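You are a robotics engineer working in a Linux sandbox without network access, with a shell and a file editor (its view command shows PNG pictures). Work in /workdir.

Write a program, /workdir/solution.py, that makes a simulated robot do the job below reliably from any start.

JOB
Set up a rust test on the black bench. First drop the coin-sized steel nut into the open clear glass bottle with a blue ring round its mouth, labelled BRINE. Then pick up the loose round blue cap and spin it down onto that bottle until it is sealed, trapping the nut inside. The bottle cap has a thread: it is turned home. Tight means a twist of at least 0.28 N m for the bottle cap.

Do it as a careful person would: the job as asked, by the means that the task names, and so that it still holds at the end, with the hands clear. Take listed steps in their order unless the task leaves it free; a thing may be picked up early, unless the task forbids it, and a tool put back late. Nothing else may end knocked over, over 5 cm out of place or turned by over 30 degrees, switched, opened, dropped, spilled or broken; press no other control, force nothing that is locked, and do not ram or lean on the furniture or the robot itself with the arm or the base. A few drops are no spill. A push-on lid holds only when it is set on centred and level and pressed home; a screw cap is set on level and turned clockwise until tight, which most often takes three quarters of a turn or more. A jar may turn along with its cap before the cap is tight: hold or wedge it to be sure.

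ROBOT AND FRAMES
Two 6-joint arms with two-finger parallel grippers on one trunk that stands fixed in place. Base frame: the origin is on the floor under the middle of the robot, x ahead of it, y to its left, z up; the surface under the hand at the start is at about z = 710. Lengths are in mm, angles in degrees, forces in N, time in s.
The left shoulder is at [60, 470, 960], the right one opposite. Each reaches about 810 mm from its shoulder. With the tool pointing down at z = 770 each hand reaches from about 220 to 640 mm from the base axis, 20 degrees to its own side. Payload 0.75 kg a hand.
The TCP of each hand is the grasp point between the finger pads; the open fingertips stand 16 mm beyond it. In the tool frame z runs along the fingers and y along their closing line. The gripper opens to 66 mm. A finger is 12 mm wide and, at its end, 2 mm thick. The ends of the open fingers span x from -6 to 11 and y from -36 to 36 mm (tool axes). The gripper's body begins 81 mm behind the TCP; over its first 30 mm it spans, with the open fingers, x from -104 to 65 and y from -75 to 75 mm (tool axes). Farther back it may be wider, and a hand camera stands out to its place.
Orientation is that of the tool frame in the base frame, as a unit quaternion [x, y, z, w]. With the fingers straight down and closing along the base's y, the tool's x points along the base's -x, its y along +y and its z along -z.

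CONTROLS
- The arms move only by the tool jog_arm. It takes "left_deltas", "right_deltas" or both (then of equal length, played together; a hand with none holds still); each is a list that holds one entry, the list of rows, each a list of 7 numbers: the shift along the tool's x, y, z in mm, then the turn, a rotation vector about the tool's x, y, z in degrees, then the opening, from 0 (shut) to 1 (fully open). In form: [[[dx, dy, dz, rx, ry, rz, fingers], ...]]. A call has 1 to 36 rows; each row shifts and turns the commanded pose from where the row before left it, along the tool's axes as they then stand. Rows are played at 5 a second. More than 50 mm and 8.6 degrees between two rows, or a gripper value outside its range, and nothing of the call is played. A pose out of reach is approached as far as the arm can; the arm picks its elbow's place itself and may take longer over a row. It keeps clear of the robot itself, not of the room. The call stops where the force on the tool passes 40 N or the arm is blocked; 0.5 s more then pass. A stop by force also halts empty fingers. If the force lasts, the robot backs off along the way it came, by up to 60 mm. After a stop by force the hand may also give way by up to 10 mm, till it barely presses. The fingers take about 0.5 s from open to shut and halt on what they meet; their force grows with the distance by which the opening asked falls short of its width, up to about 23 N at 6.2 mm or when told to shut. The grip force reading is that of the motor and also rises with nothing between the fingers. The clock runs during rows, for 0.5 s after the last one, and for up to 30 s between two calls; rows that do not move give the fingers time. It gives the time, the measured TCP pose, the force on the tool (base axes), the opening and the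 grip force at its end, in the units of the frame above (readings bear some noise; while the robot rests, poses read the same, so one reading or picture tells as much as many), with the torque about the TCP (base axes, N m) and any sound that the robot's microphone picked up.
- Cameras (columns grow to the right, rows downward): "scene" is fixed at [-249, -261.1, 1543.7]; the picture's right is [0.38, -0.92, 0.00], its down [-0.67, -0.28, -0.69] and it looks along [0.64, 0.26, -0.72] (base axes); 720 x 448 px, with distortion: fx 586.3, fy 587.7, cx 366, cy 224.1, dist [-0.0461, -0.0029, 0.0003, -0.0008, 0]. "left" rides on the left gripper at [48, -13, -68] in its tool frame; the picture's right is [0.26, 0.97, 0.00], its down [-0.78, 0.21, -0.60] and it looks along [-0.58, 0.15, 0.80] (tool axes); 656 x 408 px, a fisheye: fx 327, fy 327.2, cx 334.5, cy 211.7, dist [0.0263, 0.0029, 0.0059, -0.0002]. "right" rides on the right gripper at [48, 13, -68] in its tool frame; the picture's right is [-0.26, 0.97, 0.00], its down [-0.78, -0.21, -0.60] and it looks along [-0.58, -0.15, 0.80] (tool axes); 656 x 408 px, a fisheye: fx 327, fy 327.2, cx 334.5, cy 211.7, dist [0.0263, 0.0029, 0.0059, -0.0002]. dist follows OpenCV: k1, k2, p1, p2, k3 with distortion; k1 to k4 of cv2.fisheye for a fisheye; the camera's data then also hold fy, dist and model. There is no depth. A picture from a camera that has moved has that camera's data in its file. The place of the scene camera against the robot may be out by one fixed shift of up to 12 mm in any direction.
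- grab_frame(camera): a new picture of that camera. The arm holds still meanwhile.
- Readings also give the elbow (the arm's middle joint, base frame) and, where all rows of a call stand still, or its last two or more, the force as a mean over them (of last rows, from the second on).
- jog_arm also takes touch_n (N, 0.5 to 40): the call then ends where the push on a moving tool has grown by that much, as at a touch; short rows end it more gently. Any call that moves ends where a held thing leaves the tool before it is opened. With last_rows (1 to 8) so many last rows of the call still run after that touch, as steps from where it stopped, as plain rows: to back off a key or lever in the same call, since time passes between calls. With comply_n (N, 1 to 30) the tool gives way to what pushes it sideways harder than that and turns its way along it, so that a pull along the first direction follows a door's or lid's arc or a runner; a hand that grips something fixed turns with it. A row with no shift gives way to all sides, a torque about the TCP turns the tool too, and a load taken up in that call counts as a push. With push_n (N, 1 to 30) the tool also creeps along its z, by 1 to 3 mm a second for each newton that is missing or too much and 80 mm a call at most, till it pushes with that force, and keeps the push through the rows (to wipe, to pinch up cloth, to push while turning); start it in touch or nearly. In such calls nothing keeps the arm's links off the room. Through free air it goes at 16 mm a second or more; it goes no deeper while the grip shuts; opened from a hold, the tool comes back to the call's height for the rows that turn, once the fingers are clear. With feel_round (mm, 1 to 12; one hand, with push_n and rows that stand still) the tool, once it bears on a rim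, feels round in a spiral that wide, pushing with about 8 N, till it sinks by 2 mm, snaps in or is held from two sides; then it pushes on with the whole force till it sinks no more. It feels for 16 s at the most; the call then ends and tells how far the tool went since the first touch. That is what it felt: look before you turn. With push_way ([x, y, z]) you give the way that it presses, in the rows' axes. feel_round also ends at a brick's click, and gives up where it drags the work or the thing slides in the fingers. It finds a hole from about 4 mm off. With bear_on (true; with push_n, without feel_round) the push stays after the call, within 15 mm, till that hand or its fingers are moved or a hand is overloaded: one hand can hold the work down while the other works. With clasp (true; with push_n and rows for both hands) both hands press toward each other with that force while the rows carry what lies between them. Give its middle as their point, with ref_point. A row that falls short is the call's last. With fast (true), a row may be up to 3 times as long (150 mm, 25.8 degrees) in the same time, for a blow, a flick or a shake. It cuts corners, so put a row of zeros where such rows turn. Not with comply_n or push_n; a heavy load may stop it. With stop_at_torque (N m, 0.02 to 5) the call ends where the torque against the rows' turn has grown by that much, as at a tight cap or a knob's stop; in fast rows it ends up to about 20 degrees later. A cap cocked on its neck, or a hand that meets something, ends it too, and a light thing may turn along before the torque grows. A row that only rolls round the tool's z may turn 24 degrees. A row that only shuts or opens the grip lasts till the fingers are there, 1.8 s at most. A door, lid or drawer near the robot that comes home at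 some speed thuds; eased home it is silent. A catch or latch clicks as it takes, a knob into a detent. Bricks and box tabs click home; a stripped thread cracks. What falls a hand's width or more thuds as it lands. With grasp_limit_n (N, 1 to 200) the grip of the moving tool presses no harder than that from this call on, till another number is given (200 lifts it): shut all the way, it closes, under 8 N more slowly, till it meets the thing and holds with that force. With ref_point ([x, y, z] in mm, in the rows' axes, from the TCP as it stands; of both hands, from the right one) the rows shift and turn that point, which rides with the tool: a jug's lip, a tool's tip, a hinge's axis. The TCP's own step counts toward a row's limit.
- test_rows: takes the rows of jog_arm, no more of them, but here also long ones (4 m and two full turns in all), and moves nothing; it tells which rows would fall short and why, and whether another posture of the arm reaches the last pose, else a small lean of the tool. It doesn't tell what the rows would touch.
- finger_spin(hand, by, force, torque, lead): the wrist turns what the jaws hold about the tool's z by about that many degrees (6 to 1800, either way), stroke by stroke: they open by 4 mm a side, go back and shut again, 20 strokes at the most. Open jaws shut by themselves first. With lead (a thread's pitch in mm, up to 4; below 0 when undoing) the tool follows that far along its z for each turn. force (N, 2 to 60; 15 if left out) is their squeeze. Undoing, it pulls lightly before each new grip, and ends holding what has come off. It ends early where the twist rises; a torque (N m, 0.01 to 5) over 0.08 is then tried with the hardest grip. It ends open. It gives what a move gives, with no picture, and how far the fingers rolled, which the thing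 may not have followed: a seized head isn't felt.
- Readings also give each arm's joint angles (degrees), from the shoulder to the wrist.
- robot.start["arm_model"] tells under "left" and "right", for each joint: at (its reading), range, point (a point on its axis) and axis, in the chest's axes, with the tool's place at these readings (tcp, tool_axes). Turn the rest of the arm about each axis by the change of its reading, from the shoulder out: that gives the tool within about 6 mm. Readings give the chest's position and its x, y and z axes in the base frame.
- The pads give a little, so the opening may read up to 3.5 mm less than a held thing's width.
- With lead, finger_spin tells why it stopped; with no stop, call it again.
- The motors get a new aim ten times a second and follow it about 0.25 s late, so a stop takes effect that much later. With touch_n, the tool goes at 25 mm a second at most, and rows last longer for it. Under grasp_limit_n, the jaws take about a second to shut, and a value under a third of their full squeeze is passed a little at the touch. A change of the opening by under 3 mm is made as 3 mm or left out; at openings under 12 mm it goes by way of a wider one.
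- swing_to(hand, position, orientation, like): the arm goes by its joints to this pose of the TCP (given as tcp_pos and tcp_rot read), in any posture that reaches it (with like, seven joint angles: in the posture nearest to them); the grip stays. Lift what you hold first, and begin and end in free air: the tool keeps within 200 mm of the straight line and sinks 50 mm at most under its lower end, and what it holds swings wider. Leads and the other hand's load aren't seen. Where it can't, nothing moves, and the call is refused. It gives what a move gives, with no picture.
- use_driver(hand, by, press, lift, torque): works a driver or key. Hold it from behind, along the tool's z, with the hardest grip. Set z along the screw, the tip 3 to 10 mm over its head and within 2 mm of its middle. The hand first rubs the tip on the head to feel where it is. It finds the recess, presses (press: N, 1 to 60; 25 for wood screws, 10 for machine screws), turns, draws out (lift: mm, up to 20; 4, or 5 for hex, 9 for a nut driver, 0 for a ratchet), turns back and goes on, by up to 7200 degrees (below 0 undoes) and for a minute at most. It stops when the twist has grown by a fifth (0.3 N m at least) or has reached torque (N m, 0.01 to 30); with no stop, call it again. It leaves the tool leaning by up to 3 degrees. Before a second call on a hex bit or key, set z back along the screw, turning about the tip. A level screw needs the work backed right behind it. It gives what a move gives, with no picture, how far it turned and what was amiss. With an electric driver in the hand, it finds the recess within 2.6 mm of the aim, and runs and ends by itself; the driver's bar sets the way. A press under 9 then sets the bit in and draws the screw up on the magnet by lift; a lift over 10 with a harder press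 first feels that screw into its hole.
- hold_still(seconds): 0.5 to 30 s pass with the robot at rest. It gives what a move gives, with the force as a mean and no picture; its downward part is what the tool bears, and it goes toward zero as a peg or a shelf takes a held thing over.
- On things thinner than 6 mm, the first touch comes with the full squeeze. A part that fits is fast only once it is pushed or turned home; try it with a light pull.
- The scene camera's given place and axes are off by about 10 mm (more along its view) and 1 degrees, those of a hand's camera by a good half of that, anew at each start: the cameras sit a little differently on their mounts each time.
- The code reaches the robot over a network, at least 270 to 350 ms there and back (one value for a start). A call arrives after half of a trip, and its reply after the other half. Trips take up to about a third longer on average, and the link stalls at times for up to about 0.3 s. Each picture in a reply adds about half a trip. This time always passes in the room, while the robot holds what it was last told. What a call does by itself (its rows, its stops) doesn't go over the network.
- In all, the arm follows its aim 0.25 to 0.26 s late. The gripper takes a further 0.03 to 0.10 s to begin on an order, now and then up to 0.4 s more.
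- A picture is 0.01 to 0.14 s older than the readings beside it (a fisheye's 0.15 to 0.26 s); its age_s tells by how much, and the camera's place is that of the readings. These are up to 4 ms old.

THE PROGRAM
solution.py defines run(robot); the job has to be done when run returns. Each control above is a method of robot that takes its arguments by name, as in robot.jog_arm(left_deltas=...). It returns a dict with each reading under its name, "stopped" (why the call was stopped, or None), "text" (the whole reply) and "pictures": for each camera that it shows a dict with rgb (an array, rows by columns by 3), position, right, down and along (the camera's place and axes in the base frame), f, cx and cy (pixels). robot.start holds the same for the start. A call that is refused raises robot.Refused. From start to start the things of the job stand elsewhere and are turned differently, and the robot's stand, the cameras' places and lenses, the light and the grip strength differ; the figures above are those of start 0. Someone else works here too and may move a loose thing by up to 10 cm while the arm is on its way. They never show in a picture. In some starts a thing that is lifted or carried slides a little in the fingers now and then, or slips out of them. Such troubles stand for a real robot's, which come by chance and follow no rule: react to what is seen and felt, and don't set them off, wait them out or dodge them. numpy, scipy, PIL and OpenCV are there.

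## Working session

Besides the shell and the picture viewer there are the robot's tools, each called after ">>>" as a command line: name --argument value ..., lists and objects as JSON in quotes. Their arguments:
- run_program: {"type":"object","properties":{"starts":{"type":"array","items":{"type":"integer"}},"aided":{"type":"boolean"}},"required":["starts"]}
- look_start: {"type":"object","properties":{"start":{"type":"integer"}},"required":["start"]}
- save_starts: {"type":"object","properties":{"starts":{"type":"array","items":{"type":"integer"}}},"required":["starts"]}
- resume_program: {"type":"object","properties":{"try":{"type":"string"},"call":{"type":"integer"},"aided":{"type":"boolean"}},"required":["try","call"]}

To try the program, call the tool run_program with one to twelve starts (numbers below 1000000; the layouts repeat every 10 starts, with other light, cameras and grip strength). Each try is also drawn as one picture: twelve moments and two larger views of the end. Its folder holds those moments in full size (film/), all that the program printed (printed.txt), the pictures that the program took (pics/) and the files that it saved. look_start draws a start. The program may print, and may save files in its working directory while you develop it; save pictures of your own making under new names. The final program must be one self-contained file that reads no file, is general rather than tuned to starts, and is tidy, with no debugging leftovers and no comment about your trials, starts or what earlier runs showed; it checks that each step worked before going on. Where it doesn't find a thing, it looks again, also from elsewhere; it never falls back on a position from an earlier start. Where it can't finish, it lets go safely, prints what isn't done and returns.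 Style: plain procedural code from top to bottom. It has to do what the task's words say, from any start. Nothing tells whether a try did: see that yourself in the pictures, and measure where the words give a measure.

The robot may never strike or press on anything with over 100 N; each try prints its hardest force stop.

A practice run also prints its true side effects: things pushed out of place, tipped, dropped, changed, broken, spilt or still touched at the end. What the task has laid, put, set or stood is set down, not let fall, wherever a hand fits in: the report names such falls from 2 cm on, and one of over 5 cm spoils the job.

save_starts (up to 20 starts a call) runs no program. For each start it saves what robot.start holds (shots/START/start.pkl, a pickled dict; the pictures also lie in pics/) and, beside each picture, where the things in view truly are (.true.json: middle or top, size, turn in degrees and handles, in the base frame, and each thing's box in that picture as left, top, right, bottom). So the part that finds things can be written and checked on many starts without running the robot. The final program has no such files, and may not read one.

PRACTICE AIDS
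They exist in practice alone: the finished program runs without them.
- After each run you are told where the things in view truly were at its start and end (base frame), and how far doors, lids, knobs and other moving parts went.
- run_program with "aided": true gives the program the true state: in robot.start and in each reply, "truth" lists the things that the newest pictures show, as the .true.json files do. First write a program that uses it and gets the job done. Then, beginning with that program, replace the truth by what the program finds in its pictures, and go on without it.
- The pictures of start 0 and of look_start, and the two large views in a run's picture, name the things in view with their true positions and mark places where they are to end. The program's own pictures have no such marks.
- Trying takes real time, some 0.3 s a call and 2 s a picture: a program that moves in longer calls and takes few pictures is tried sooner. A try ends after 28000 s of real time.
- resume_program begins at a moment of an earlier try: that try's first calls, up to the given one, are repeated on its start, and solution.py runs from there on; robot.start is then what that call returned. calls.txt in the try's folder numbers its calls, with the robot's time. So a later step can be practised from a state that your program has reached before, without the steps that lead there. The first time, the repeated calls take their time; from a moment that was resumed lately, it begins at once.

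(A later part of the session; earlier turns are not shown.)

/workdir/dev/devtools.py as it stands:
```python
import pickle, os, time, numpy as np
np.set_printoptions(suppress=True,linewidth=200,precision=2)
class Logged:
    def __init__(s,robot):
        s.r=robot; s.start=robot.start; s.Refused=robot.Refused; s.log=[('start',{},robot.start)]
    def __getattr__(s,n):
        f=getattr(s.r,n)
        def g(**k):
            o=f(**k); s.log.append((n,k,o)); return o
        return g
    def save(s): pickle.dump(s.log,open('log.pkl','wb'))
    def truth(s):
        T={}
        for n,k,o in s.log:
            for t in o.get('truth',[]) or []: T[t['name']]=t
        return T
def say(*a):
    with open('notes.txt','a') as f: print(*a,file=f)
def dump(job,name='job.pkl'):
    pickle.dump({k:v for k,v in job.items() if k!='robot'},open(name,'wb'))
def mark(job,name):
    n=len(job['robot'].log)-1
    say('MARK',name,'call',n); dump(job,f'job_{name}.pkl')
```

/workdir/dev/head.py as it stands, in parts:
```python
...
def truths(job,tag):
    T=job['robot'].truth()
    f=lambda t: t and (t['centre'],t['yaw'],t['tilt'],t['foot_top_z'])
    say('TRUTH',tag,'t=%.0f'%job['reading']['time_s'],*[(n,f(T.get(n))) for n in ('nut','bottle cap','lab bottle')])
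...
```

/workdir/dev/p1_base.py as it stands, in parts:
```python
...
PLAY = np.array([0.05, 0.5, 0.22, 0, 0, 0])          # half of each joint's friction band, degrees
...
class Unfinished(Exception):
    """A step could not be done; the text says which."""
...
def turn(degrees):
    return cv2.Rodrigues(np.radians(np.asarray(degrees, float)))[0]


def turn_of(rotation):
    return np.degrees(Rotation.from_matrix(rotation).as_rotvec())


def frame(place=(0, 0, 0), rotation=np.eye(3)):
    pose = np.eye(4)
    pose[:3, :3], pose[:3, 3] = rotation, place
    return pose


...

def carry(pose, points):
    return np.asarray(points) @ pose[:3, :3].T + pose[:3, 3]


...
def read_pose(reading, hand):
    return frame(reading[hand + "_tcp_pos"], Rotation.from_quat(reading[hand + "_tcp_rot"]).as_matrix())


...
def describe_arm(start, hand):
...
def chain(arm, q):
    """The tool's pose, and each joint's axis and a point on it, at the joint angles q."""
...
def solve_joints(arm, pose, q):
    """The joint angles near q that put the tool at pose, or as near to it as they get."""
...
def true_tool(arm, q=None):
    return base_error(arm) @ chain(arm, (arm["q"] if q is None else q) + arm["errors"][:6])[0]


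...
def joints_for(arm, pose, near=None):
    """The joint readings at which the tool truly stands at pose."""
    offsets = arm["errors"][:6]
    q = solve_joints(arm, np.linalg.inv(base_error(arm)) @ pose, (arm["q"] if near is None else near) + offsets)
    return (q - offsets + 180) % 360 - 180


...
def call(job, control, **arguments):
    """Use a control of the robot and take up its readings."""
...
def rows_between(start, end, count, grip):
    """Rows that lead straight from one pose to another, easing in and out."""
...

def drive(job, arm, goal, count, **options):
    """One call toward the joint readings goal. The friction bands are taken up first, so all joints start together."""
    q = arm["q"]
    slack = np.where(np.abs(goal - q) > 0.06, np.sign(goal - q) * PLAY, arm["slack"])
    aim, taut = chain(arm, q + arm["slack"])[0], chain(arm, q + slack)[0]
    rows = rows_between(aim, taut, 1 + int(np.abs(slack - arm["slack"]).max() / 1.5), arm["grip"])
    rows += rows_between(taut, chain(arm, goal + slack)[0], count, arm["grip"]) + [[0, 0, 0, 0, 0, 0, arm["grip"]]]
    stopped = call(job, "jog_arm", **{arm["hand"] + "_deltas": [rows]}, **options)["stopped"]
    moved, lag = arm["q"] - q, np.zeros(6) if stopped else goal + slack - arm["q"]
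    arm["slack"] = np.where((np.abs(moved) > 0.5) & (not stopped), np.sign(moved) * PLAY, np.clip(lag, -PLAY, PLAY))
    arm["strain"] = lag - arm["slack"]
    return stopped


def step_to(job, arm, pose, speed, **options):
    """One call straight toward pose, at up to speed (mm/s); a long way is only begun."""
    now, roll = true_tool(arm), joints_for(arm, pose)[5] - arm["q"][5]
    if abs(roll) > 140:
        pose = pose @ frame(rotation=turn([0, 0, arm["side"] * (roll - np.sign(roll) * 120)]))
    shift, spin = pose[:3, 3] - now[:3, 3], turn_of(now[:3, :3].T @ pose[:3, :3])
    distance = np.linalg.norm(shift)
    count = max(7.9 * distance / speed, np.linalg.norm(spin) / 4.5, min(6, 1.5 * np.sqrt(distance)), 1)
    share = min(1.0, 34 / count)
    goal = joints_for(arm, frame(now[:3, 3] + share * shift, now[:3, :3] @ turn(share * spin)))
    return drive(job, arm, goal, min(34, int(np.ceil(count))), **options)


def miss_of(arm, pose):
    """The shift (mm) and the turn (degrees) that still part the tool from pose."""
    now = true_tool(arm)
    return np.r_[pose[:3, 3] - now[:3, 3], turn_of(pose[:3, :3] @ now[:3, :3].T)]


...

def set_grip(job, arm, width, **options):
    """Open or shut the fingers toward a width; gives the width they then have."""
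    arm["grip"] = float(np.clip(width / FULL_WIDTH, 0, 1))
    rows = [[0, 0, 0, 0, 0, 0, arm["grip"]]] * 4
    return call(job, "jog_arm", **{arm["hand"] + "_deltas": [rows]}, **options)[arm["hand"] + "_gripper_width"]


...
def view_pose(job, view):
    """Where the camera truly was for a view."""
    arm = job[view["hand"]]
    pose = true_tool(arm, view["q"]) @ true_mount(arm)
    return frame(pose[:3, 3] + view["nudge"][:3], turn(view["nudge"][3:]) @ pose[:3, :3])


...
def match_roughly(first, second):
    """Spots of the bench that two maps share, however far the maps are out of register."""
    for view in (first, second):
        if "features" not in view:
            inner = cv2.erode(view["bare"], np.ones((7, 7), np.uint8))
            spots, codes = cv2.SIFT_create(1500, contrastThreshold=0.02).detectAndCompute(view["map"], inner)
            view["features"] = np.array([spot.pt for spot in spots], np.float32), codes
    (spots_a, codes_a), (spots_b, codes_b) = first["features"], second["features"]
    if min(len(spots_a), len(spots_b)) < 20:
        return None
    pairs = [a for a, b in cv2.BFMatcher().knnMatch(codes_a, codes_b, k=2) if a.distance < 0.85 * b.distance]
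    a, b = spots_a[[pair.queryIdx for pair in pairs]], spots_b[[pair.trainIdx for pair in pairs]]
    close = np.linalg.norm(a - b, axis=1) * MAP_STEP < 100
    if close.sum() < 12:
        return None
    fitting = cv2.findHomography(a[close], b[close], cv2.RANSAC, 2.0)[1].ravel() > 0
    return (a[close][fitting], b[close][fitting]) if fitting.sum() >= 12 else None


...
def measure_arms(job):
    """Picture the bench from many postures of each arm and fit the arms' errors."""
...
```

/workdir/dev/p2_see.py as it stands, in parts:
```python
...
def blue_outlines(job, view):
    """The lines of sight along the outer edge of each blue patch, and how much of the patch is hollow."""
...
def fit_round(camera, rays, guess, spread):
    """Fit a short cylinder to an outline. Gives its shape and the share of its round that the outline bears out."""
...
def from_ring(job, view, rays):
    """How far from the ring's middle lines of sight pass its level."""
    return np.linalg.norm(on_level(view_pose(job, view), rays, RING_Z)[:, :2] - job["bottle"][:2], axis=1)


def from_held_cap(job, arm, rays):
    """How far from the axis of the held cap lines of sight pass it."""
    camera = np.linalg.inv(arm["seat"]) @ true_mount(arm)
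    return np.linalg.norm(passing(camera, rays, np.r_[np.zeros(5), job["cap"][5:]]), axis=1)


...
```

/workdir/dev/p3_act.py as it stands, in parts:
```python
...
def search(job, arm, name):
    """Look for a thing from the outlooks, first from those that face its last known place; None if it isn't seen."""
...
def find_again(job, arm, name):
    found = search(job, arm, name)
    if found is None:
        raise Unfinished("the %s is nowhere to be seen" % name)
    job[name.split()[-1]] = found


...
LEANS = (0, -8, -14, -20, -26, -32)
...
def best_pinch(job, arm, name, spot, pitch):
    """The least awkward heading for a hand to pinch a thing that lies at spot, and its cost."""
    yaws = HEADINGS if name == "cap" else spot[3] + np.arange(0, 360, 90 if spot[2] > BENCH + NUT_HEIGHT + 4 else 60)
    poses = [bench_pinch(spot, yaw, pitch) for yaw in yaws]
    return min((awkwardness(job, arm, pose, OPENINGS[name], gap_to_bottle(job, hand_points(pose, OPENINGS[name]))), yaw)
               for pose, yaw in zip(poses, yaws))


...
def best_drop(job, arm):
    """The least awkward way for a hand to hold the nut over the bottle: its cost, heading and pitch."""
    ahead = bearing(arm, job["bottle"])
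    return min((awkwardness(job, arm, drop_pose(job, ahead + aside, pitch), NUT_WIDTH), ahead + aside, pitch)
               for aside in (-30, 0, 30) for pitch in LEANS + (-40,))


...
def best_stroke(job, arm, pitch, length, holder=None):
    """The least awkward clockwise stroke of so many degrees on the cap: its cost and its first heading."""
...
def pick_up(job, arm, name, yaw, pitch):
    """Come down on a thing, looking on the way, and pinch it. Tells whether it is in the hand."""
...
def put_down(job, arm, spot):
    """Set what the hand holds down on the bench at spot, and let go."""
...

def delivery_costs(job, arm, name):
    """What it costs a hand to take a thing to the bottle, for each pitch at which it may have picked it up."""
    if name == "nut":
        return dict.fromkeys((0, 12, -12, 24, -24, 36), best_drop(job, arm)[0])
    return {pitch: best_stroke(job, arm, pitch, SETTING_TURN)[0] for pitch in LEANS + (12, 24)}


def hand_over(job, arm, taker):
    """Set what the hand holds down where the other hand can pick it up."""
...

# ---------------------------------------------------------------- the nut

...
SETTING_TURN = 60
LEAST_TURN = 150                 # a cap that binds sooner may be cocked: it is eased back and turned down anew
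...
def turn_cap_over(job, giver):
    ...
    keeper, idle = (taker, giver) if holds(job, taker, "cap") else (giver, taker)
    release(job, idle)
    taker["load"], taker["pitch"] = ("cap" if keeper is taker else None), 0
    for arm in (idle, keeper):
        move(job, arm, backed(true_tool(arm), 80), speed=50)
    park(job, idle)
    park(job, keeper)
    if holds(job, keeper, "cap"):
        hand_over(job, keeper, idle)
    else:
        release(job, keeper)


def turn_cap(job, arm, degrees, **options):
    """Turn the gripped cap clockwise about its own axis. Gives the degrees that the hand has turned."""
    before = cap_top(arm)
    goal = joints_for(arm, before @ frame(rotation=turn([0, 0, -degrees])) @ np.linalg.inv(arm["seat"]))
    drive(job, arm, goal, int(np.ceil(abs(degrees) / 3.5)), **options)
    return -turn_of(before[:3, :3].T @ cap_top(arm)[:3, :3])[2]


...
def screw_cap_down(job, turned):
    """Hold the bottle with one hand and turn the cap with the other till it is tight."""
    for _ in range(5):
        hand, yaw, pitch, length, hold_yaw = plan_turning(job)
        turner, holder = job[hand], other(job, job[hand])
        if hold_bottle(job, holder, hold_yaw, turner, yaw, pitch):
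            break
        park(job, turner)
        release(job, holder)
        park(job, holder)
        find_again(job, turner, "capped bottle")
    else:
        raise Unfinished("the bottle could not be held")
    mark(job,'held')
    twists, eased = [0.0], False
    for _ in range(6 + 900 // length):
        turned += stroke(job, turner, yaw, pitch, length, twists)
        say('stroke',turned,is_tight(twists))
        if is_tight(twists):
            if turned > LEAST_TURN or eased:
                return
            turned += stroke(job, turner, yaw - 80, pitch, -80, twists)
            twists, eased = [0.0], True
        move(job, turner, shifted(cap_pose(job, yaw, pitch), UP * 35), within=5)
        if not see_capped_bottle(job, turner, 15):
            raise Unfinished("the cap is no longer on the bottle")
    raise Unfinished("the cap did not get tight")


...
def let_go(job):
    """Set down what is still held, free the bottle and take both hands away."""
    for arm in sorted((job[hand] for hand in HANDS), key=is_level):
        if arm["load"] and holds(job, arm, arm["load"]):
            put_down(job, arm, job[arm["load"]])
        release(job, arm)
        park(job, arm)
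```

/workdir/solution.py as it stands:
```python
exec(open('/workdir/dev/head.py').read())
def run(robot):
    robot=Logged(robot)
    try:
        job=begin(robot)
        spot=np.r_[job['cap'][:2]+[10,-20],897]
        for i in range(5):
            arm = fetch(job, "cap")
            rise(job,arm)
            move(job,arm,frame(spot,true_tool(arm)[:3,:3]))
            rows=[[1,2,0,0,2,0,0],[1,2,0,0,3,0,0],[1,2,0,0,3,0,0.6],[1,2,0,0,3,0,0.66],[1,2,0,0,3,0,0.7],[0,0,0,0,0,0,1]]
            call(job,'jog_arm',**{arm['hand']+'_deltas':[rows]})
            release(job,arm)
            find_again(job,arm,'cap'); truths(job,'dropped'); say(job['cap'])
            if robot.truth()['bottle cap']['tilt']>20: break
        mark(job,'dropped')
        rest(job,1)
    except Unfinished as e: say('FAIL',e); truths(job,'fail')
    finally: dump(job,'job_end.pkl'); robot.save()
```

```bash
cd /workdir && cat > dev/t24.py <<'E'
exec(open('/workdir/dev/head.py').read())
import glob
def between(a,b,s): return frame(a[:3,3]+s*(b[:3,3]-a[:3,3]),a[:3,:3]@turn(s*turn_of(a[:3,:3].T@b[:3,:3])))
out=[]
for d in ['runs/028_start4','runs/028_start0']+sorted(glob.glob('runs/025_*')):
    L=pickle.load(open(d+'/log.pkl','rb')); start=L[0][2]
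    for h in HANDS:
        arm=describe_arm(start,h); aim=read_pose(start,h); q=arm['q']
        for i,(n,k,o) in enumerate(L[1:],1):
            if h+'_tcp_pos' not in o: continue
            q1=solve_joints(arm,read_pose(o,h),np.array(o[h+'_joint angles'])[JOINTS])
            if n=='swing_to' and k['hand']==h: aim=frame(k['position'],Rotation.from_quat(k['orientation']).as_matrix())
            if n=='jog_arm' and h+'_deltas' in k:
                rows=np.array(k[h+'_deltas'][0])
                for r in rows: aim=aim@frame(r[:3],turn(r[3:6]))
                if o['stopped']: aim=read_pose(o,h)
                elif len(rows)>12:
                    lag=solve_joints(arm,aim,q1)-q1
                    a,b=chain(arm,q)[0],chain(arm,q1)[0]
                    late=[q1-solve_joints(arm,between(a,b,s),q+s*(q1-q)) for s in (0.7,0.8,0.9)]
                    out.append((d,h,i,q1-q,late,lag))
            q=q1
pickle.dump(out,open('/tmp/t24.pkl','wb'))
for j in (0,1,2):
    net=np.array([o[3][j] for o in out]); lag=np.array([o[5][j] for o in out])
    for m,name in enumerate((0.7,0.8,0.9)):
        late=np.array([o[4][m][j] for o in out])
        sel=(np.sign(net)!=np.sign(late))&(abs(net)>0.5)
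        print('joint',j,name,'n',len(out),'differ',sel.sum(),'lag*sign(net) all',np.median(lag*np.sign(net)).round(2),'differ',np.median((lag*np.sign(net))[sel]).round(2))
for o in out:
    if np.sign(o[3][1])!=np.sign(o[4][1][1]) and abs(o[3][1])>0.5: print(o[0],o[1],o[2],o[3][1].round(1),np.array(o[4])[:,1],o[5][:3])
E
python3 dev/t24.py | head -90
```

```text
joint 0 0.7 n 324 differ 15 lag*sign(net) all 0.07 differ -0.06
joint 0 0.8 n 324 differ 25 lag*sign(net) all 0.07 differ -0.0
joint 0 0.9 n 324 differ 27 lag*sign(net) all 0.07 differ -0.02
joint 1 0.7 n 324 differ 41 lag*sign(net) all 0.76 differ 0.29
joint 1 0.8 n 324 differ 61 lag*sign(net) all 0.76 differ 0.36
joint 1 0.9 n 324 differ 73 lag*sign(net) all 0.76 differ 0.48
joint 2 0.7 n 324 differ 54 lag*sign(net) all 0.26 differ -0.29
joint 2 0.8 n 324 differ 63 lag*sign(net) all 0.26 differ -0.27
joint 2 0.9 n 324 differ 63 lag*sign(net) all 0.26 differ -0.27
runs/028_start4 left 9 7.2 [ 0.09 -0.16 -0.19] [0.19 0.35 0.39]
runs/028_start4 left 12 -4.4 [0.15 0.27 0.22] [ 0.02 -1.11  0.01]
runs/028_start4 left 34 1.7 [-0.3  -0.25 -0.14] [-0.23 -0.23  0.94]
runs/028_start4 right 47 7.5 [ 0.22 -0.08 -0.14] [0.09 0.36 0.39]
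runs/028_start4 right 53 -4.1 [0.2  0.29 0.23] [-0.03 -1.44  0.01]
runs/028_start4 right 78 1.7 [-0.31 -0.25 -0.14] [-0.1   0.03  0.54]
runs/028_start4 right 175 -29.0 [-0.38  0.17  0.25] [ 0.7  -0.13 -0.89]
runs/028_start4 right 232 0.8 [-0.32 -0.27 -0.17] [ 0.27  0.42 -0.31]
runs/028_start4 right 237 6.4 [-0.84 -0.66 -0.35] [ 0.15 -0.84  0.55]
runs/028_start4 right 256 0.9 [-0.29 -0.26 -0.16] [ 0.12  0.44 -0.37]
runs/028_start4 right 260 5.7 [-1.54 -1.13 -0.58] [ 0.11 -2.01  0.38]
runs/028_start0 left 9 7.0 [ 0.12 -0.13 -0.17] [0.3  0.48 0.35]
runs/028_start0 left 12 -4.7 [-0.01  0.16  0.16] [ 0.24 -0.65 -0.41]
runs/028_start0 left 33 2.8 [-0.03 -0.07 -0.06] [0.02 0.07 0.28]
runs/028_start0 right 2 -3.3 [0.33 0.34 0.24] [-0.05 -0.92  0.7 ]
runs/028_start0 right 47 7.1 [ 0.06 -0.18 -0.19] [0.03 0.07 0.19]
runs/028_start0 right 52 -4.1 [0.23 0.32 0.24] [ 0.07 -1.29 -0.14]
runs/028_start0 right 76 1.7 [-0.35 -0.28 -0.16] [-0.33 -0.51  0.41]
runs/025_start13 left 11 6.5 [-0.09 -0.28 -0.24] [0.2  0.29 0.1 ]
runs/025_start13 left 14 -4.1 [0.16 0.27 0.22] [ 0.2  -1.1  -0.09]
runs/025_start13 left 35 1.5 [-0.39 -0.31 -0.17] [-0.16 -0.28  0.88]
runs/025_start13 right 53 7.0 [ 0.02 -0.2  -0.21] [0.2 0.4 0.1]
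runs/025_start13 right 59 -4.1 [0.19 0.29 0.23] [ 0.23 -1.34 -0.06]
runs/025_start13 right 82 1.6 [-0.35 -0.28 -0.16] [0.05 0.09 0.31]
runs/025_start14 left 9 7.3 [ 0.23 -0.06 -0.13] [0.12 0.35 0.24]
runs/025_start14 left 12 -4.4 [0.05 0.19 0.18] [ 0.25 -1.04 -0.27]
runs/025_start14 left 36 2.1 [-0.22 -0.19 -0.12] [-0.18  0.07  0.27]
runs/025_start14 right 50 7.1 [ 0.01 -0.22 -0.22] [0.1  0.36 0.44]
runs/025_start14 right 55 -4.1 [0.2  0.3  0.23] [ 0.09 -1.31 -0.06]
runs/025_start14 right 73 -4.3 [-0.22  0.01  0.09] [-0.02 -2.04  0.89]
runs/025_start14 right 79 2.1 [-0.24 -0.21 -0.12] [-0.12  0.25  0.29]
runs/025_start14 right 122 1.5 [-0.1  -0.18 -0.15] [0.1  0.23 0.16]
runs/025_start15 left 9 7.5 [ 0.23 -0.06 -0.14] [0.25 0.35 0.41]
runs/025_start15 left 12 -4.1 [0.17 0.28 0.22] [ 0.19 -1.26  0.07]
runs/025_start15 left 35 1.9 [-0.26 -0.22 -0.13] [-0.12  0.06 -0.11]
runs/025_start15 right 49 6.9 [ 0.03 -0.19 -0.2 ] [0.13 0.06 0.45]
runs/025_start15 right 52 -4.5 [0.02 0.17 0.17] [ 0.27 -1.16 -0.13]
runs/025_start15 right 74 1.8 [-0.29 -0.24 -0.14] [-0.11 -0.38  0.61]
runs/025_start16 left 9 7.2 [ 0.09 -0.16 -0.19] [0.1  0.51 0.14]
runs/025_start16 left 12 -4.2 [0.17 0.28 0.22] [-0.05 -0.94 -0.29]
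runs/025_start16 left 39 1.6 [-0.38 -0.3  -0.17] [-0.07 -0.08  0.3 ]
runs/025_start16 left 266 -5.3 [0.89 0.84 0.54] [ 0.04 -0.7   0.39]
runs/025_start16 left 286 -5.3 [0.82 0.78 0.51] [-0.03 -1.01  0.37]
runs/025_start16 right 53 7.2 [ 0.12 -0.14 -0.17] [0.24 0.42 0.59]
runs/025_start16 right 57 -4.2 [0.17 0.27 0.22] [ 0.28 -1.22 -0.01]
runs/025_start16 right 75 -4.2 [-0.2   0.02  0.1 ] [-0.2  -1.8   0.61]
runs/025_start16 right 82 2.0 [-0.2  -0.18 -0.11] [-0.15  0.02  0.34]
runs/025_start24 left 9 7.1 [ 0.17 -0.09 -0.15] [ 0.07 -0.1   0.68]
runs/025_start24 left 12 -4.5 [0.04 0.18 0.17] [ 0.21 -1.4   0.16]
runs/025_start24 left 38 1.9 [-0.26 -0.22 -0.13] [-0.16 -0.2   0.24]
runs/025_start24 right 51 6.7 [-0.07 -0.27 -0.24] [0.15 0.51 0.68]
runs/025_start24 right 54 -3.8 [0.3  0.37 0.27] [ 0.08 -1.13  0.22]
runs/025_start24 right 69 -4.0 [-0.1   0.1   0.14] [ 0.08 -1.95  0.82]
runs/025_start24 right 75 1.5 [-0.42 -0.33 -0.18] [-0.11 -0.24  0.87]
runs/025_start24 right 117 2.4 [ 0.08 -0.09 -0.13] [0.22 0.08 0.78]
runs/025_start25 left 11 6.5 [-0.06 -0.25 -0.23] [0.26 0.2  0.54]
runs/025_start25 left 14 -4.0 [0.23 0.32 0.24] [ 0.01 -1.28  0.09]
runs/025_start25 left 37 2.5 [-0.15 -0.16 -0.1 ] [-0.25  0.1   0.74]
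runs/025_start25 right 54 7.5 [ 0.2  -0.09 -0.15] [0.16 0.05 0.36]
runs/025_start25 right 57 -5.2 [-0.15  0.07  0.12] [ 0.19 -0.77 -0.48]
runs/025_start25 right 82 1.8 [-0.27 -0.22 -0.13] [-0.03  0.02  0.59]
```

```bash
cd /workdir && cat > dev/t25.py <<'E'
exec(open('/workdir/dev/head.py').read())
import glob
say=lambda *a: None
for f in sorted(glob.glob('runs/02[2-8]*/job_over.pkl')):
    job=pickle.load(open(f,'rb')); view=job['views'][-1]; arm=job[view['hand']]
    rays = np.concatenate([np.zeros((0, 3))] + [rays for rays, _ in blue_outlines(job, view)])
    rays = rays[from_ring(job, view, rays) < RING_RADIUS + 8]
    rays = rays[from_held_cap(job, arm, rays) > CAP_RADIUS + 1]
    shape, score = fit_round(view_pose(job, view), rays, job["bottle"], [10, 10, 0.03, 0.02, 0.02, 0.03, 0.03])
    print(f,arm['hand'],arm['pitch'],len(rays),round(score,2),arm['errors'][11:14])
E
python3 dev/t25.py
```

```text
runs/022_start0/job_over.pkl right -14 145 0.46 [5.14 2.83 2.86]
runs/022_start2/job_over.pkl right -20 153 0.42 [-7.34 -2.03  8.43]
runs/022_start3/job_over.pkl left 0 131 0.46 [ 6.3   2.57 -1.14]
runs/022_start5/job_over.pkl left -20 185 0.62 [ 1.97 -3.21 -0.49]
runs/022_start6/job_over.pkl left -14 155 0.46 [-1.2   2.76  4.29]
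runs/022_start7/job_over.pkl right -26 152 0.46 [-3.81 -3.97 -2.27]
runs/022_start9/job_over.pkl left -32 206 0.58 [-0.45  3.75  2.43]
runs/025_start13/job_over.pkl left 0 111 0.38 [-3.81 -2.09 -4.85]
runs/025_start14/job_over.pkl left 0 114 0.38 [-1.43  2.92 -4.56]
runs/025_start15/job_over.pkl left -20 147 0.5 [ 2.28 -2.94 -6.61]
runs/025_start16/job_over.pkl left -14 148 0.5 [ 6.25 -7.33  0.1 ]
runs/025_start24/job_over.pkl left 0 121 0.42 [-0.79 -3.17 -6.3 ]
runs/025_start25/job_over.pkl left -20 150 0.5 [ 5.11  0.51 -2.73]
runs/028_start0/job_over.pkl left -14 136 0.5 [  6.18  -3.73 -12.48]
```

```bash
cd /workdir && python3 - <<'E'
p='dev/p1_base.py'; s=open(p).read()
old=s[s.index('def drive(job'):s.index('def miss_of')]
new='''def drive(job, arm, goal, count, **options):
    """One call toward the joint readings goal. The friction bands are taken up first, so all joints start together."""
    q = arm["q"]
    late = goal - solve_joints(arm, partway(chain(arm, q)[0], chain(arm, goal)[0], 0.7), q + 0.7 * (goal - q))
    first = np.where(np.abs(goal - q) > 0.06, np.sign(goal - q) * PLAY, arm["slack"])
    last = np.where(np.abs(late) > PLAY + 0.05, np.sign(late) * PLAY, first)
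    aim, taut = chain(arm, q + arm["slack"])[0], chain(arm, q + first)[0]
    rows = rows_between(aim, taut, 1 + int(np.abs(first - arm["slack"]).max() / 1.5), arm["grip"])
    rows += rows_between(taut, chain(arm, goal + last)[0], count, arm["grip"]) + [[0, 0, 0, 0, 0, 0, arm["grip"]]]
    stopped = call(job, "jog_arm", **{arm["hand"] + "_deltas": [rows]}, **options)["stopped"]
    moved, lag = arm["q"] - q, np.zeros(6) if stopped else goal + last - arm["q"]
    steady = (np.abs(moved) > 0.5) & (moved * late > 0) & (not stopped)
    arm["slack"] = np.where(steady, np.sign(moved) * PLAY, np.clip(lag, -PLAY, PLAY))
    arm["strain"] = lag - arm["slack"]
    return stopped


def step_to(job, arm, pose, speed):
    """One call straight toward pose, at up to speed (mm/s); a long way is only begun."""
    roll = joints_for(arm, pose)[5] - arm["q"][5]
    if abs(roll) > 140:
        pose = pose @ frame(rotation=turn([0, 0, arm["side"] * (roll - np.sign(roll) * 120)]))
    distance, angle = np.linalg.norm(miss_of(arm, pose).reshape(2, 3), axis=1)
    count = max(7.9 * distance / speed, angle / 4.5, min(6, 1.5 * np.sqrt(distance)), 1)
    goal = joints_for(arm, partway(true_tool(arm), pose, min(1.0, 34 / count)))
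    return drive(job, arm, goal, min(34, int(np.ceil(count))))


'''
new=new.replace('def drive(job, arm, goal, count, **options)','def drive(job, arm, goal, count)').replace('[rows]}, **options)["stopped"]','[rows]})["stopped"]')
s=s.replace(old,new)
s=s.replace('''def carry(pose''','''def partway(start, end, share):
    spin = turn_of(start[:3, :3].T @ end[:3, :3])
    return frame(start[:3, 3] + share * (end[:3, 3] - start[:3, 3]), start[:3, :3] @ turn(share * spin))


def carry(pose''')
s=s.replace('''def set_grip(job, arm, width, **options):''','''def set_grip(job, arm, width):''').replace('''[rows]}, **options)[arm["hand"] + "_gripper_width"]''','''[rows]})[arm["hand"] + "_gripper_width"]''')
open(p,'w').write(s)

p='dev/p3_act.py'; s=open(p).read()
old=s[s.index('def delivery_costs'):s.index('# ---------------------------------------------------------------- the nut')]
new='''def delivery_costs(job, name):
    """What it costs to take a thing to the bottle, for each hand and each pitch at which it may pick the thing up.

    A hand that leans forward over the cap cannot see the bottle's ring past it, so it can only move the cap nearer.
    """
    if name == "nut":
        drops = {hand: best_drop(job, job[hand])[0] for hand in HANDS}
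        return {(hand, pitch): drops[hand] for hand in HANDS for pitch in (0, 12, -12, 24, -24, 36)}
    return {(hand, pitch): best_stroke(job, job[hand], pitch, SETTING_TURN)[0] if pitch <= 0 else np.inf
            for hand in HANDS for pitch in LEANS + (12, 24)}


def move_nearer(job, arm):
    """Set what the hand holds down where it can best be picked up for its way to the bottle."""
    name = arm["load"]
    deliveries = delivery_costs(job, name)
    hand, pitch = min(deliveries, key=deliveries.get)
    spots = [np.array([x, y, job[name][2], 0]) for x in range(250, 371, 30) for y in range(-160, 161, 40)
             if name == "cap" or np.linalg.norm(job["cap"][:2] - [x, y]) > 70]
    put_down(job, arm, min(spots, key=lambda spot: best_pinch(job, arm, name, spot, arm["pitch"])[0]
                           + best_pinch(job, job[hand], name, spot, pitch)[0]))


def fetch(job, name):
    """Get a thing into a hand that can take it to the bottle; if need be it is first moved nearer."""
    blocked = []
    for _ in range(12):
        deliveries = delivery_costs(job, name)
        detour = min(deliveries.values()) + 45
        plans = []
        for (hand, pitch), delivery in deliveries.items():
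            cost, yaw = best_pinch(job, job[hand], name, job[name], pitch)
            cost += min(delivery, detour) + 300 * blocked.count((hand, pitch))
            plans.append((cost, hand, yaw, pitch, delivery <= detour))
        cost, hand, yaw, pitch, direct = min(plans)
        say('plan',name,min(plans))
        if cost == np.inf:
            raise Unfinished("no hand can get at the %s and take it to the bottle" % name)
        try:
            held = pick_up(job, job[hand], name, yaw, pitch)
        except Blocked:
            say('BLOCKED')
            blocked.append((hand, pitch))
            continue
        if held and direct:
            return job[hand]
        if held:
            move_nearer(job, job[hand])
    raise Unfinished("the %s could not be picked up" % name)


'''
s=s.replace(old,new)
s=s.replace('hand_over(job, keeper, idle)','move_nearer(job, keeper)')
s=s.replace('def turn_cap(job, arm, degrees, **options)','def turn_cap(job, arm, degrees)').replace('abs(degrees) / 3.5)), **options)','abs(degrees) / 3.5)))')
open(p,'w').write(s)
E
grep -n "options" dev/p1_base.py dev/p2_see.py dev/p3_act.py
cat > dev/t26.py <<'E'
# coverage: for a grid of nut/cap spots round each layout, is there a finite plan, and does a detour end in a direct plan?
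exec(open('/workdir/dev/head.py').read())
import sys,time
say=lambda *a: None
def plan(job,name,deliveries):
    detour=min(deliveries.values())+45; plans=[]
    for (hand,pitch),delivery in deliveries.items():
        cost,yaw=best_pinch(job,job[hand],name,job[name],pitch)
        plans.append((cost+min(delivery,detour),hand,yaw,pitch,delivery<=detour))
    return min(plans)
job=pickle.load(open(sys.argv[1],'rb'))
for name in ('nut','cap'):
    D=delivery_costs(job,name); p0=job[name].copy()
    print(sys.argv[1],name,p0[:2],'bottle',job['bottle'][:2],'best delivery',min(D.items(),key=lambda k:k[1]))
    for dx in range(100,-101,-25):
        row=[]
        for dy in range(100,-101,-25):
            job[name]=p0+np.r_[dx,dy,np.zeros(len(p0)-2)]
            if np.hypot(dx,dy)>103: row.append('      '); continue
            if np.linalg.norm(job[name][:2]-job['bottle'][:2])<35+(10 if name=='nut' else 22): row.append('   B  '); continue
            c,h,y,p,d=plan(job,name,D)
            row.append(' ---- ' if c==np.inf else '%4.0f%s%s'%(c,h[0],' ' if d else '*'))
        print('%4.0f'%(p0[0]+dx),''.join(row))
    job[name]=p0
E
nproc; ls runs/022_*/job_cal.pkl runs/025_*/job_cal.pkl runs/02[01]*/job_cal.pkl
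```

```text
2
runs/021_start1/job_cal.pkl
runs/021_start4/job_cal.pkl
runs/021_start8/job_cal.pkl
runs/022_start0/job_cal.pkl
runs/022_start2/job_cal.pkl
runs/022_start3/job_cal.pkl
runs/022_start5/job_cal.pkl
runs/022_start6/job_cal.pkl
runs/022_start7/job_cal.pkl
runs/022_start9/job_cal.pkl
runs/025_start13/job_cal.pkl
runs/025_start14/job_cal.pkl
runs/025_start15/job_cal.pkl
runs/025_start16/job_cal.pkl
runs/025_start24/job_cal.pkl
runs/025_start25/job_cal.pkl
```

```bash
cd /workdir && time (for f in runs/022_start0 runs/021_start1 runs/022_start2 runs/022_start3 runs/021_start4 runs/022_start5 runs/022_start6 runs/022_start7 runs/021_start8 runs/022_start9; do echo $f/job_cal.pkl; done | OMP_NUM_THREADS=1 xargs -P2 -I{} sh -c 'python3 dev/t26.py {} > /tmp/cov_$(echo {} | tr "/" "_").txt 2>&1'); cat /tmp/cov_*.txt
```

```text
runs/021_start1/job_cal.pkl nut [ 321.23 -182.85] bottle [260.76 -18.75] best delivery (('left', 0), np.float64(0.0))
 421                           18r                         
 396                4r   11r   11r   11r   11r             
 371          0r    0r    1r    4r    2r    2r    4r       
 346          7r    0r    0r    0r    0r    0r    0r       
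 321   28r   14r    4r    0r    0r    0r    0r    0r    0r 
 296         16r   11r    0r    0r    0r    0r    0r       
 271         27r   19r    9r    9r    9r    9r    9r       
 246               38r   16r   16r   16r   16r             
 221                           38r                         
runs/021_start1/job_cal.pkl cap [303.21 119.43] bottle [260.76 -18.75] best delivery (('left', 0), np.float64(0.9702488971910045))
 403                           29l                         
 378                4l    4l    4l    2l    1l             
 353          1l    1l    1l    1l    1l    3l   17l       
 328          1l    1l    1l    1l    2l   19l   33l       
 303    1l    1l    1l    1l    1l   10l   31l   56l  ---- 
 278          2l    2l    2l    2l   25l   41l   79l       
 253         36l   36l   36l   36l   39l   46l  ----       
 228               69l   69l   69l   68l   69l             
 203                          ----                         
runs/021_start4/job_cal.pkl nut [433.88 -67.87] bottle [297.3    1.89] best delivery (('left', 0), np.float64(0.0))
 534                          472r                         
 509              261l  325r  352r  274r  304r             
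 484         60r  213r   67r   58r  225r  223r  235r       
 459         54r  217r   48r   30r   41r   45r   62r       
 434   53r   45r  199r   44r   16r   19r   19r   32r   39r 
 409         50l   44r   25r   10r   13r   12r   12r       
 384         64r   47r   41r   15r    8r    1r    1r       
 359               57r   41r   15r    8r    1r             
 334                           41r                         
runs/021_start4/job_cal.pkl cap [304.21 123.8 ] bottle [297.3    1.89] best delivery (('left', 0), np.float64(0.9938290484304164))
 404                           26l                         
 379                5l    4l    2l    5l   19l             
 354          1l    1l    1l    2l   19l   35l   65l       
 329          1l    1l    1l    4l   22l   51l    B        
 304    1l    1l    1l    1l    9l   36l   65l    B     B  
 279          2l    2l    2l   11l   28l   61l    B        
 254         34l   34l   34l   34l   42l   58l  ----       
 229               68l   68l   68l   68l  ----             
 204                          ----                         
runs/021_start8/job_cal.pkl nut [ 382.4  -185.66] bottle [339.8   3.6] best delivery (('left', 0), np.float64(0.0))
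 482                           37r                         
 457               22r   22r   23r   27r   33r             
 432          9r    9r    9r   12r   14r   18r   22r       
 407          8r    5r    5r    5r    9r    9r    9r       
 382   22r   14r    5r    5r    5r    5r    5r    5r    5r 
 357         12r    5r    5r    5r    5r    5r    5r       
 332         16r    7r    7r    6r    6r    6r    6r       
 307               14r   14r   14r   13r   13r             
 282                           29r                         
runs/021_start8/job_cal.pkl cap [350.03 168.13] bottle [339.8   3.6] best delivery (('left', 0), np.float64(0.9286338442730212))
 450                           27l                         
 425                5l    4l    3l    2l    1l             
 400          1l    1l    1l    1l    1l    3l   22l       
 375          1l    1l    1l    1l    1l   11l   26l       
 350    1l    1l    1l    1l    1l    1l   11l   38l   80l 
 325          2l    2l    2l    2l    2l   20l   41l       
 300         44l   44l   44l   43l   43l   43l   46l       
 275               78l*  78l*  78l*  78l*  93l*            
 250                          247l                         
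runs/022_start0/job_cal.pkl nut [ 318.68 -254.47] bottle [275.7  -77.73] best delivery (('right', 0), np.float64(0.0))
 419                           28r                         
 394               31r   13r   17r   15r   17r             
 369          1r    1r    3r    5r    3r    7r   11r       
 344          8r    1r    1r    1r    0r    0r    2r       
 319   33r   16r    1r    1r    1r    0r    0r    0r    0r 
 294         17r    6r    1r    1r    0r    0r    0r       
 269         17r   10r    8r    8r    8r    8r    7r       
 244               25r   25r   15r   15r   15r             
 219                           37r                         
runs/022_start0/job_cal.pkl cap [294.14  75.61] bottle [275.7  -77.73] best delivery (('right', 0), np.float64(0.935128810720268))
 394                           40r                         
 369               18l   18l   18l   18l   18l             
 344         18l   18l   18l   18l   18r   18l   26l       
 319         18l   18l   18l   18l   18l   18l   39l       
 294   19l   19l   19l   19l   18r   19l   24l   50l    B  
 269         30l   30l   30l   30l   26r   35l   55l       
 244         44l   43l   43l   43l   52l   59l   59l       
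 219               69l   69l   69l   69l   74l             
 194                          ----                         
runs/022_start2/job_cal.pkl nut [ 479.85 -193.98] bottle [ 326.89 -116.75] best delivery (('right', 0), np.float64(0.0))
 580                          366r                         
 555              286r  272r  296r  368r  321r             
 530        223r  221r  215r  236r  258r  235r  233r       
 505         44r   28r   42r   76r  212r   86r   51r       
 480   30r   14r   31r   32r   40r  199r   31r   32r   36r 
 455         12r   10r   21r   16r   19r   13r   15r       
 430         41r   41r   16r    9r    1r    1r    3r       
 405               50r   33r   11r    2r    1r             
 380                           16r                         
runs/022_start2/job_cal.pkl cap [353.29  70.48] bottle [ 326.89 -116.75] best delivery (('right', 0), np.float64(0.9876129173715926))
 453                           43l                         
 428               43l   43l   40r   33r   25r             
 403         43l   43l   40r   33r   27r   22r   20r       
 378         43l   43l   40r   32r   25r   18r   26r       
 353   45l   45l   42r   35r   25r   18r   11r   27r   44l 
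 328         45l   43r   36r   28r   21r   14r   30r       
 303         46l   46l   46l   46r   45r   33r   46l       
 278               71l   66l   56l   69l   74l*            
 253                          234l                         
runs/022_start3/job_cal.pkl nut [ 266.09 -194.22] bottle [418.35  58.66] best delivery (('left', 0), np.float64(3.6323682500442374))
 366                           18r                         
 341               16r   16r   16r   16r   17r             
 316         16r   16r   16r   16r   16r   16r   16r       
 291         16r   16r   16r   16r   16r   16r   16r       
 266   24r   24r   24r   24r   24r   24r   23r   23r   24r 
 241         32r   32r   32r   32r   32r   32r   32r       
 216         53r   53r   53r   53r   53r   53r   53r       
 191              ----  ----  ----  ----  ----             
 166                          ----                         
runs/022_start3/job_cal.pkl cap [305.2  167.87] bottle [418.35  58.66] best delivery (('left', 0), np.float64(4.564214185693988))
 405                           40l                         
 380                9l    8l   24l   34l   68l             
 355          5l    5l    6l    8l   20l   40l   66l       
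 330          5l    5l    5l    6l   12l   19l   31l       
 305    5l    5l    5l    5l    5l    5l    7l   11l   13l 
 280          5l    5l    5l    5l    5l    6l    5l       
 255         36l   36l   36l   36l   36l   36l   36l       
 230               69l   68l   68l   68l   68l             
 205                           85l                         
runs/022_start5/job_cal.pkl nut [ 410.55 -126.44] bottle [428.92 -12.17] best delivery (('right', 0), np.float64(8.4))
 511                          538r                         
 486              393r  454r  442r  401r  334r             
 461        465r  314r  341r  272r  252r  233r  232r       
 436          B   259r  244r   51r   49r   49r   48r       
 411    B     B    62r   49r   33r   27r   27r   33r   45r 
 386         63r   49r   24r   24r   20r   18r   20r       
 361         53r   37r   17r   16r   11r    9r    9r       
 336               23r   12r   10r    9r    9r             
 311                            9r                         
runs/022_start5/job_cal.pkl cap [300.01 168.49] bottle [428.92 -12.17] best delivery (('right', -14), np.float64(12.047030998552598))
 400                           38l                         
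 375               27l   27l   27l   27l   27l             
 350         27l   27l   27l   27l   27l   27l   27l       
 325         27l   27l   27l   27l   27l   27l   27l       
 300   29l   28l   28l   28l   28l   28l   28l   26r   21r 
 275         30l   30l   29l   29l   29l   29l   29l       
 250         44l   44l   43l   43l   43l   43l   43l       
 225               69l   69l   69l   69l   69l             
 200                          ----                         
runs/022_start6/job_cal.pkl nut [ 446.03 -182.21] bottle [426.84  18.53] best delivery (('left', 0), np.float64(8.4))
 546                          353r                         
 521              245r  250r  247r  241r  237r             
 496        209r   68r   58r   70r   63r   74r   74r       
 471         27r   36r   35r   36r   33r   42r   45r       
 446   42r   24r   20r   22r   22r   24r   23r   30r   35r 
 421         16r   13r   13r   13r   13r   15r   19r       
 396         16r   13r   13r   13r   12r   12r   12r       
 371               13r   13r   13r   12r   12r             
 346                           13r                         
runs/022_start6/job_cal.pkl cap [344.39 122.  ] bottle [426.84  18.53] best delivery (('left', -14), np.float64(9.411010274044012))
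 444                           39l                         
 419               18l   18l   22l   52l    B              
 394         18l   18l   18l   20l   40l  ----    B        
 369         18l   18l   18l   19l   29l   53l   93l       
 344   19l   19l   19l   19l   18l   19l   31l   41l   61l 
 319         26l   26l   26l   20l   20l   34l   49l       
 294         44l   43l   43l   47l   42l   47l   65l       
 269               88l*  88l*  88l*  94l*  95l*            
 244                          245l                         
runs/022_start7/job_cal.pkl nut [ 341.62 -185.6 ] bottle [354.8  -87.97] best delivery (('right', 0), np.float64(5.122641877509563e-07))
 442                          214r                         
 417              276r  261r  210r  200r   27r             
 392          B   246r  231r   20r   18r   12r   11r       
 367          B    73r   45r   14r    7r    3r    4r       
 342    B     B    67r   40r   18r    7r    0r    0r    0r 
 317          B    60r   40r   18r    4r    2r    0r       
 292        ----   40r   16r    9r    2r    2r    0r       
 267               40r   37r   22r    9r    9r             
 242                           36r                         
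runs/022_start7/job_cal.pkl cap [303.28 118.79] bottle [354.8  -87.97] best delivery (('right', 0), np.float64(0.9710286405396809))
 403                           40l                         
 378               38l   38l   38l   38l   34r             
 353         38l   38l   38l   38l   32r   25r   34r       
 328         38l   38l   38l   38l   32r   25r   19r       
 303   40l   39l   39l   39l   33r   25r   18r   11r   14r 
 278         40l   40l   40l   36r   29r   22r   15r       
 253         42l   42l   42l   42l   42r   42l   42l       
 228               69l   69l   69l   68l   68r             
 203                          ----                         
runs/022_start9/job_cal.pkl nut [ 267.77 -166.79] bottle [399.36 -71.37] best delivery (('right', 0), np.float64(0.0))
 368                           27r                         
 343               60r   18r   15r    7r    2r             
 318         49r   45r    9r    9r    2r    0r    0r       
 293         30r   33r   10r    2r    1r    0r    0r       
 268   41r   26r   26r   12r    9r    9r    9r    9r    9r 
 243         56r   42r   21r   16r   16r   16r   16r       
 218        ----   55r   38r   38r   38r   38r   38r       
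 193              ----  ----  ----  ----  ----             
 168                          ----                         
runs/022_start9/job_cal.pkl cap [299.44 172.74] bottle [399.36 -71.37] best delivery (('right', 0), np.float64(0.9122427720536928))
 399                           40l                         
 374               40l   40l   40l   40l   40l             
 349         40l   40l   40l   40l   40l   40l   32r       
 324         40l   40l   40l   40l   40l   40r   32r       
 299   41l   41l   41l   41l   41l   41l   35r   27r   18r 
 274         42l   42l   42l   42l   42l   42l   34r       
 249         44l   44l   43l   43l   43l   43l   43l       
 224               69l   69l   69l   69l   69l             
 199                          ----                         
real	1m8.921s
user	2m13.654s
sys	0m0.974s
```

```bash
cd /workdir && python3 - <<'E'
p='dev/p3_act.py'; s=open(p).read()
s=s.replace('(0, 12, -12, 24, -24, 36)}','(0, 12, -12, 24, -24, 36, 48)}').replace('LEANS + (12, 24)}','LEANS + (12, 24, 36)}')
s=s.replace('''    """Hold the bottle with one hand and turn the cap with the other till it is tight."""''','''    """Hold the bottle with one hand and turn the cap with the other till it is tight. Gives the last twist."""''')
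s=s.replace('''            if turned > LEAST_TURN or eased:
                return
''','''            if turned > LEAST_TURN or eased:
                return max(twists[-8:])
''')
s+='''

def insist(job, step, *arguments):
    """Do a step of the job. Where an arm is held up, free both hands and begin the step anew."""
    for _ in range(2):
        try:
            return step(job, *arguments)
        except Blocked:
            say('BLOCKED in',step.__name__)
            let_go(job)
    return step(job, *arguments)


def run(robot):
    job = {"robot": robot, "reading": robot.start, "views": [], "links": []}
    job.update((hand, describe_arm(robot.start, hand)) for hand in HANDS)
    to_do = ["drop the nut into the bottle", "set the cap on the bottle", "turn the cap tight", "leave the bottle standing"]
    robot.job = job  # dev
    try:
        measure_arms(job)
        insist(job, find_things)
        mark(job,'cal'); say(*[(h,job[h]['errors']) for h in HANDS],*[(n,job[n][:3]) for n in ('nut','cap','bottle')])
        insist(job, drop_nut)
        to_do.pop(0)
        truths(job,'nut'); mark(job,'nut')
        turned = insist(job, set_cap_on)
        to_do.pop(0)
        truths(job,'on'); mark(job,'on')
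        twist = insist(job, screw_cap_down, turned)
        to_do.pop(0)
        truths(job,'tight'); say('TWIST',twist)
        let_go(job)
        find_again(job, job["left"], "capped bottle")
        print("Done: the nut is in the bottle and the cap is tight, at a twist of %.2f N m as read." % twist)
    except (Unfinished, robot.Refused) as trouble:
        say('FAIL',repr(trouble),__import__('traceback').format_exc())
        print("Not done: %s. The reason: %s." % ("; ".join(to_do), trouble))
    try:
        let_go(job)
    except (Unfinished, robot.Refused) as trouble:
        print("The hands could not be taken clear: %s." % trouble)
'''
open(p,'w').write(s)
p='dev/p1_base.py'; s=open(p).read()
s=s.replace('''    fitting = cv2.findHomography(a[close], b[close], cv2.RANSAC, 2.0)[1].ravel() > 0
    return (a[close][fitting], b[close][fitting]) if fitting.sum() >= 12 else None
''','''    warp, fitting = cv2.findHomography(a[close], b[close], cv2.RANSAC, 2.0)
    if warp is None or fitting.sum() < 12:
        return None
    return a[close][fitting.ravel() > 0], b[close][fitting.ravel() > 0]
''')
open(p,'w').write(s)
E
cat >> dev/head.py <<'E'
whole=run
def logged_run(robot):
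    robot=Logged(robot)
    try: whole(robot)
    finally:
        robot.grab_frame(camera='scene'); truths(robot.job,'end'); dump(robot.job,'job_end.pkl'); robot.save()
E
cat > dev/dev_solution.py <<'E'
exec(open('/workdir/dev/head.py').read())
def run(robot):
    logged_run(robot)
E
cp dev/dev_solution.py solution.py
cat > dev/build.py <<'E'
import re,sys
s=''.join(open(f'/workdir/dev/{f}.py').read() for f in ('p1_base','p2_see','p3_act'))
keep=[l for l in s.split('\n') if not re.search(r"\bsay\(|\bmark\(job|\btruths\(|\btrace\b|h=other|# dev$",l)]
open(sys.argv[1],'w').write('\n'.join(keep))
E
python3 dev/build.py /tmp/final.py && python3 -m py_compile /tmp/final.py && wc /tmp/final.py; python3 -m pyflakes /tmp/final.py; cat dev/summ.py
```

```text
 1454  8519 66898 /tmp/final.py
import sys,re
for d in sys.argv[1:]:
    N=open(d+'/notes.txt').read().split('\n'); out=[]
    tw=[]
    for l in N:
        l=re.sub(r'np\.\w+\((-?[\d.]+|inf)\)',lambda m:'%.0f'%float(m.group(1)),l).replace('np.True_','T').replace('np.False_','F')
        w=l.split()
        if not w: continue
        if w[0]=='plan': out.append(w[1]+re.sub(r"[ ']",'',l[l.index('('):]))
        elif l.startswith('turn plan'): out.append('TURN'+re.sub(r"[ ']",'',l[l.index('('):]))
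        elif w[0]=='sunken': out.append('sk%.2f'%float(w[1]))
        elif w[0]=='sink': out.append('sink%d:%s'%(l.count('['),l.split()[-1].strip(']')))
        elif w[0]=='turned': tw.append((float(w[3]),-float(w[-2])))
        elif w[0]=='stroke': out.append('S%.0f[%s|h%.2f]'%(float(w[1]),' '.join('%.2f'%t[0] for t in tw[-3:]),tw[-1][1] if tw else 0)); tw=[]
        elif w[0] in('FAIL','BLOCKED'): out.append(l[:90])
        elif w[0]=='hold': out.append('hw'+w[2])
        elif w[0]=='TRUTH' and w[1]=='end':
            v=re.findall(r'\(\[([^\]]*)\], (-?[\d.]+), (\d+)',l); out.append('END '+' '.join('(%s)t%s'%(a.replace('.0','').replace(' ',''),c) for a,b,c in v))
    print(d.split('/')[-1],' '.join(out))
python3.13: No module named pyflakes
```

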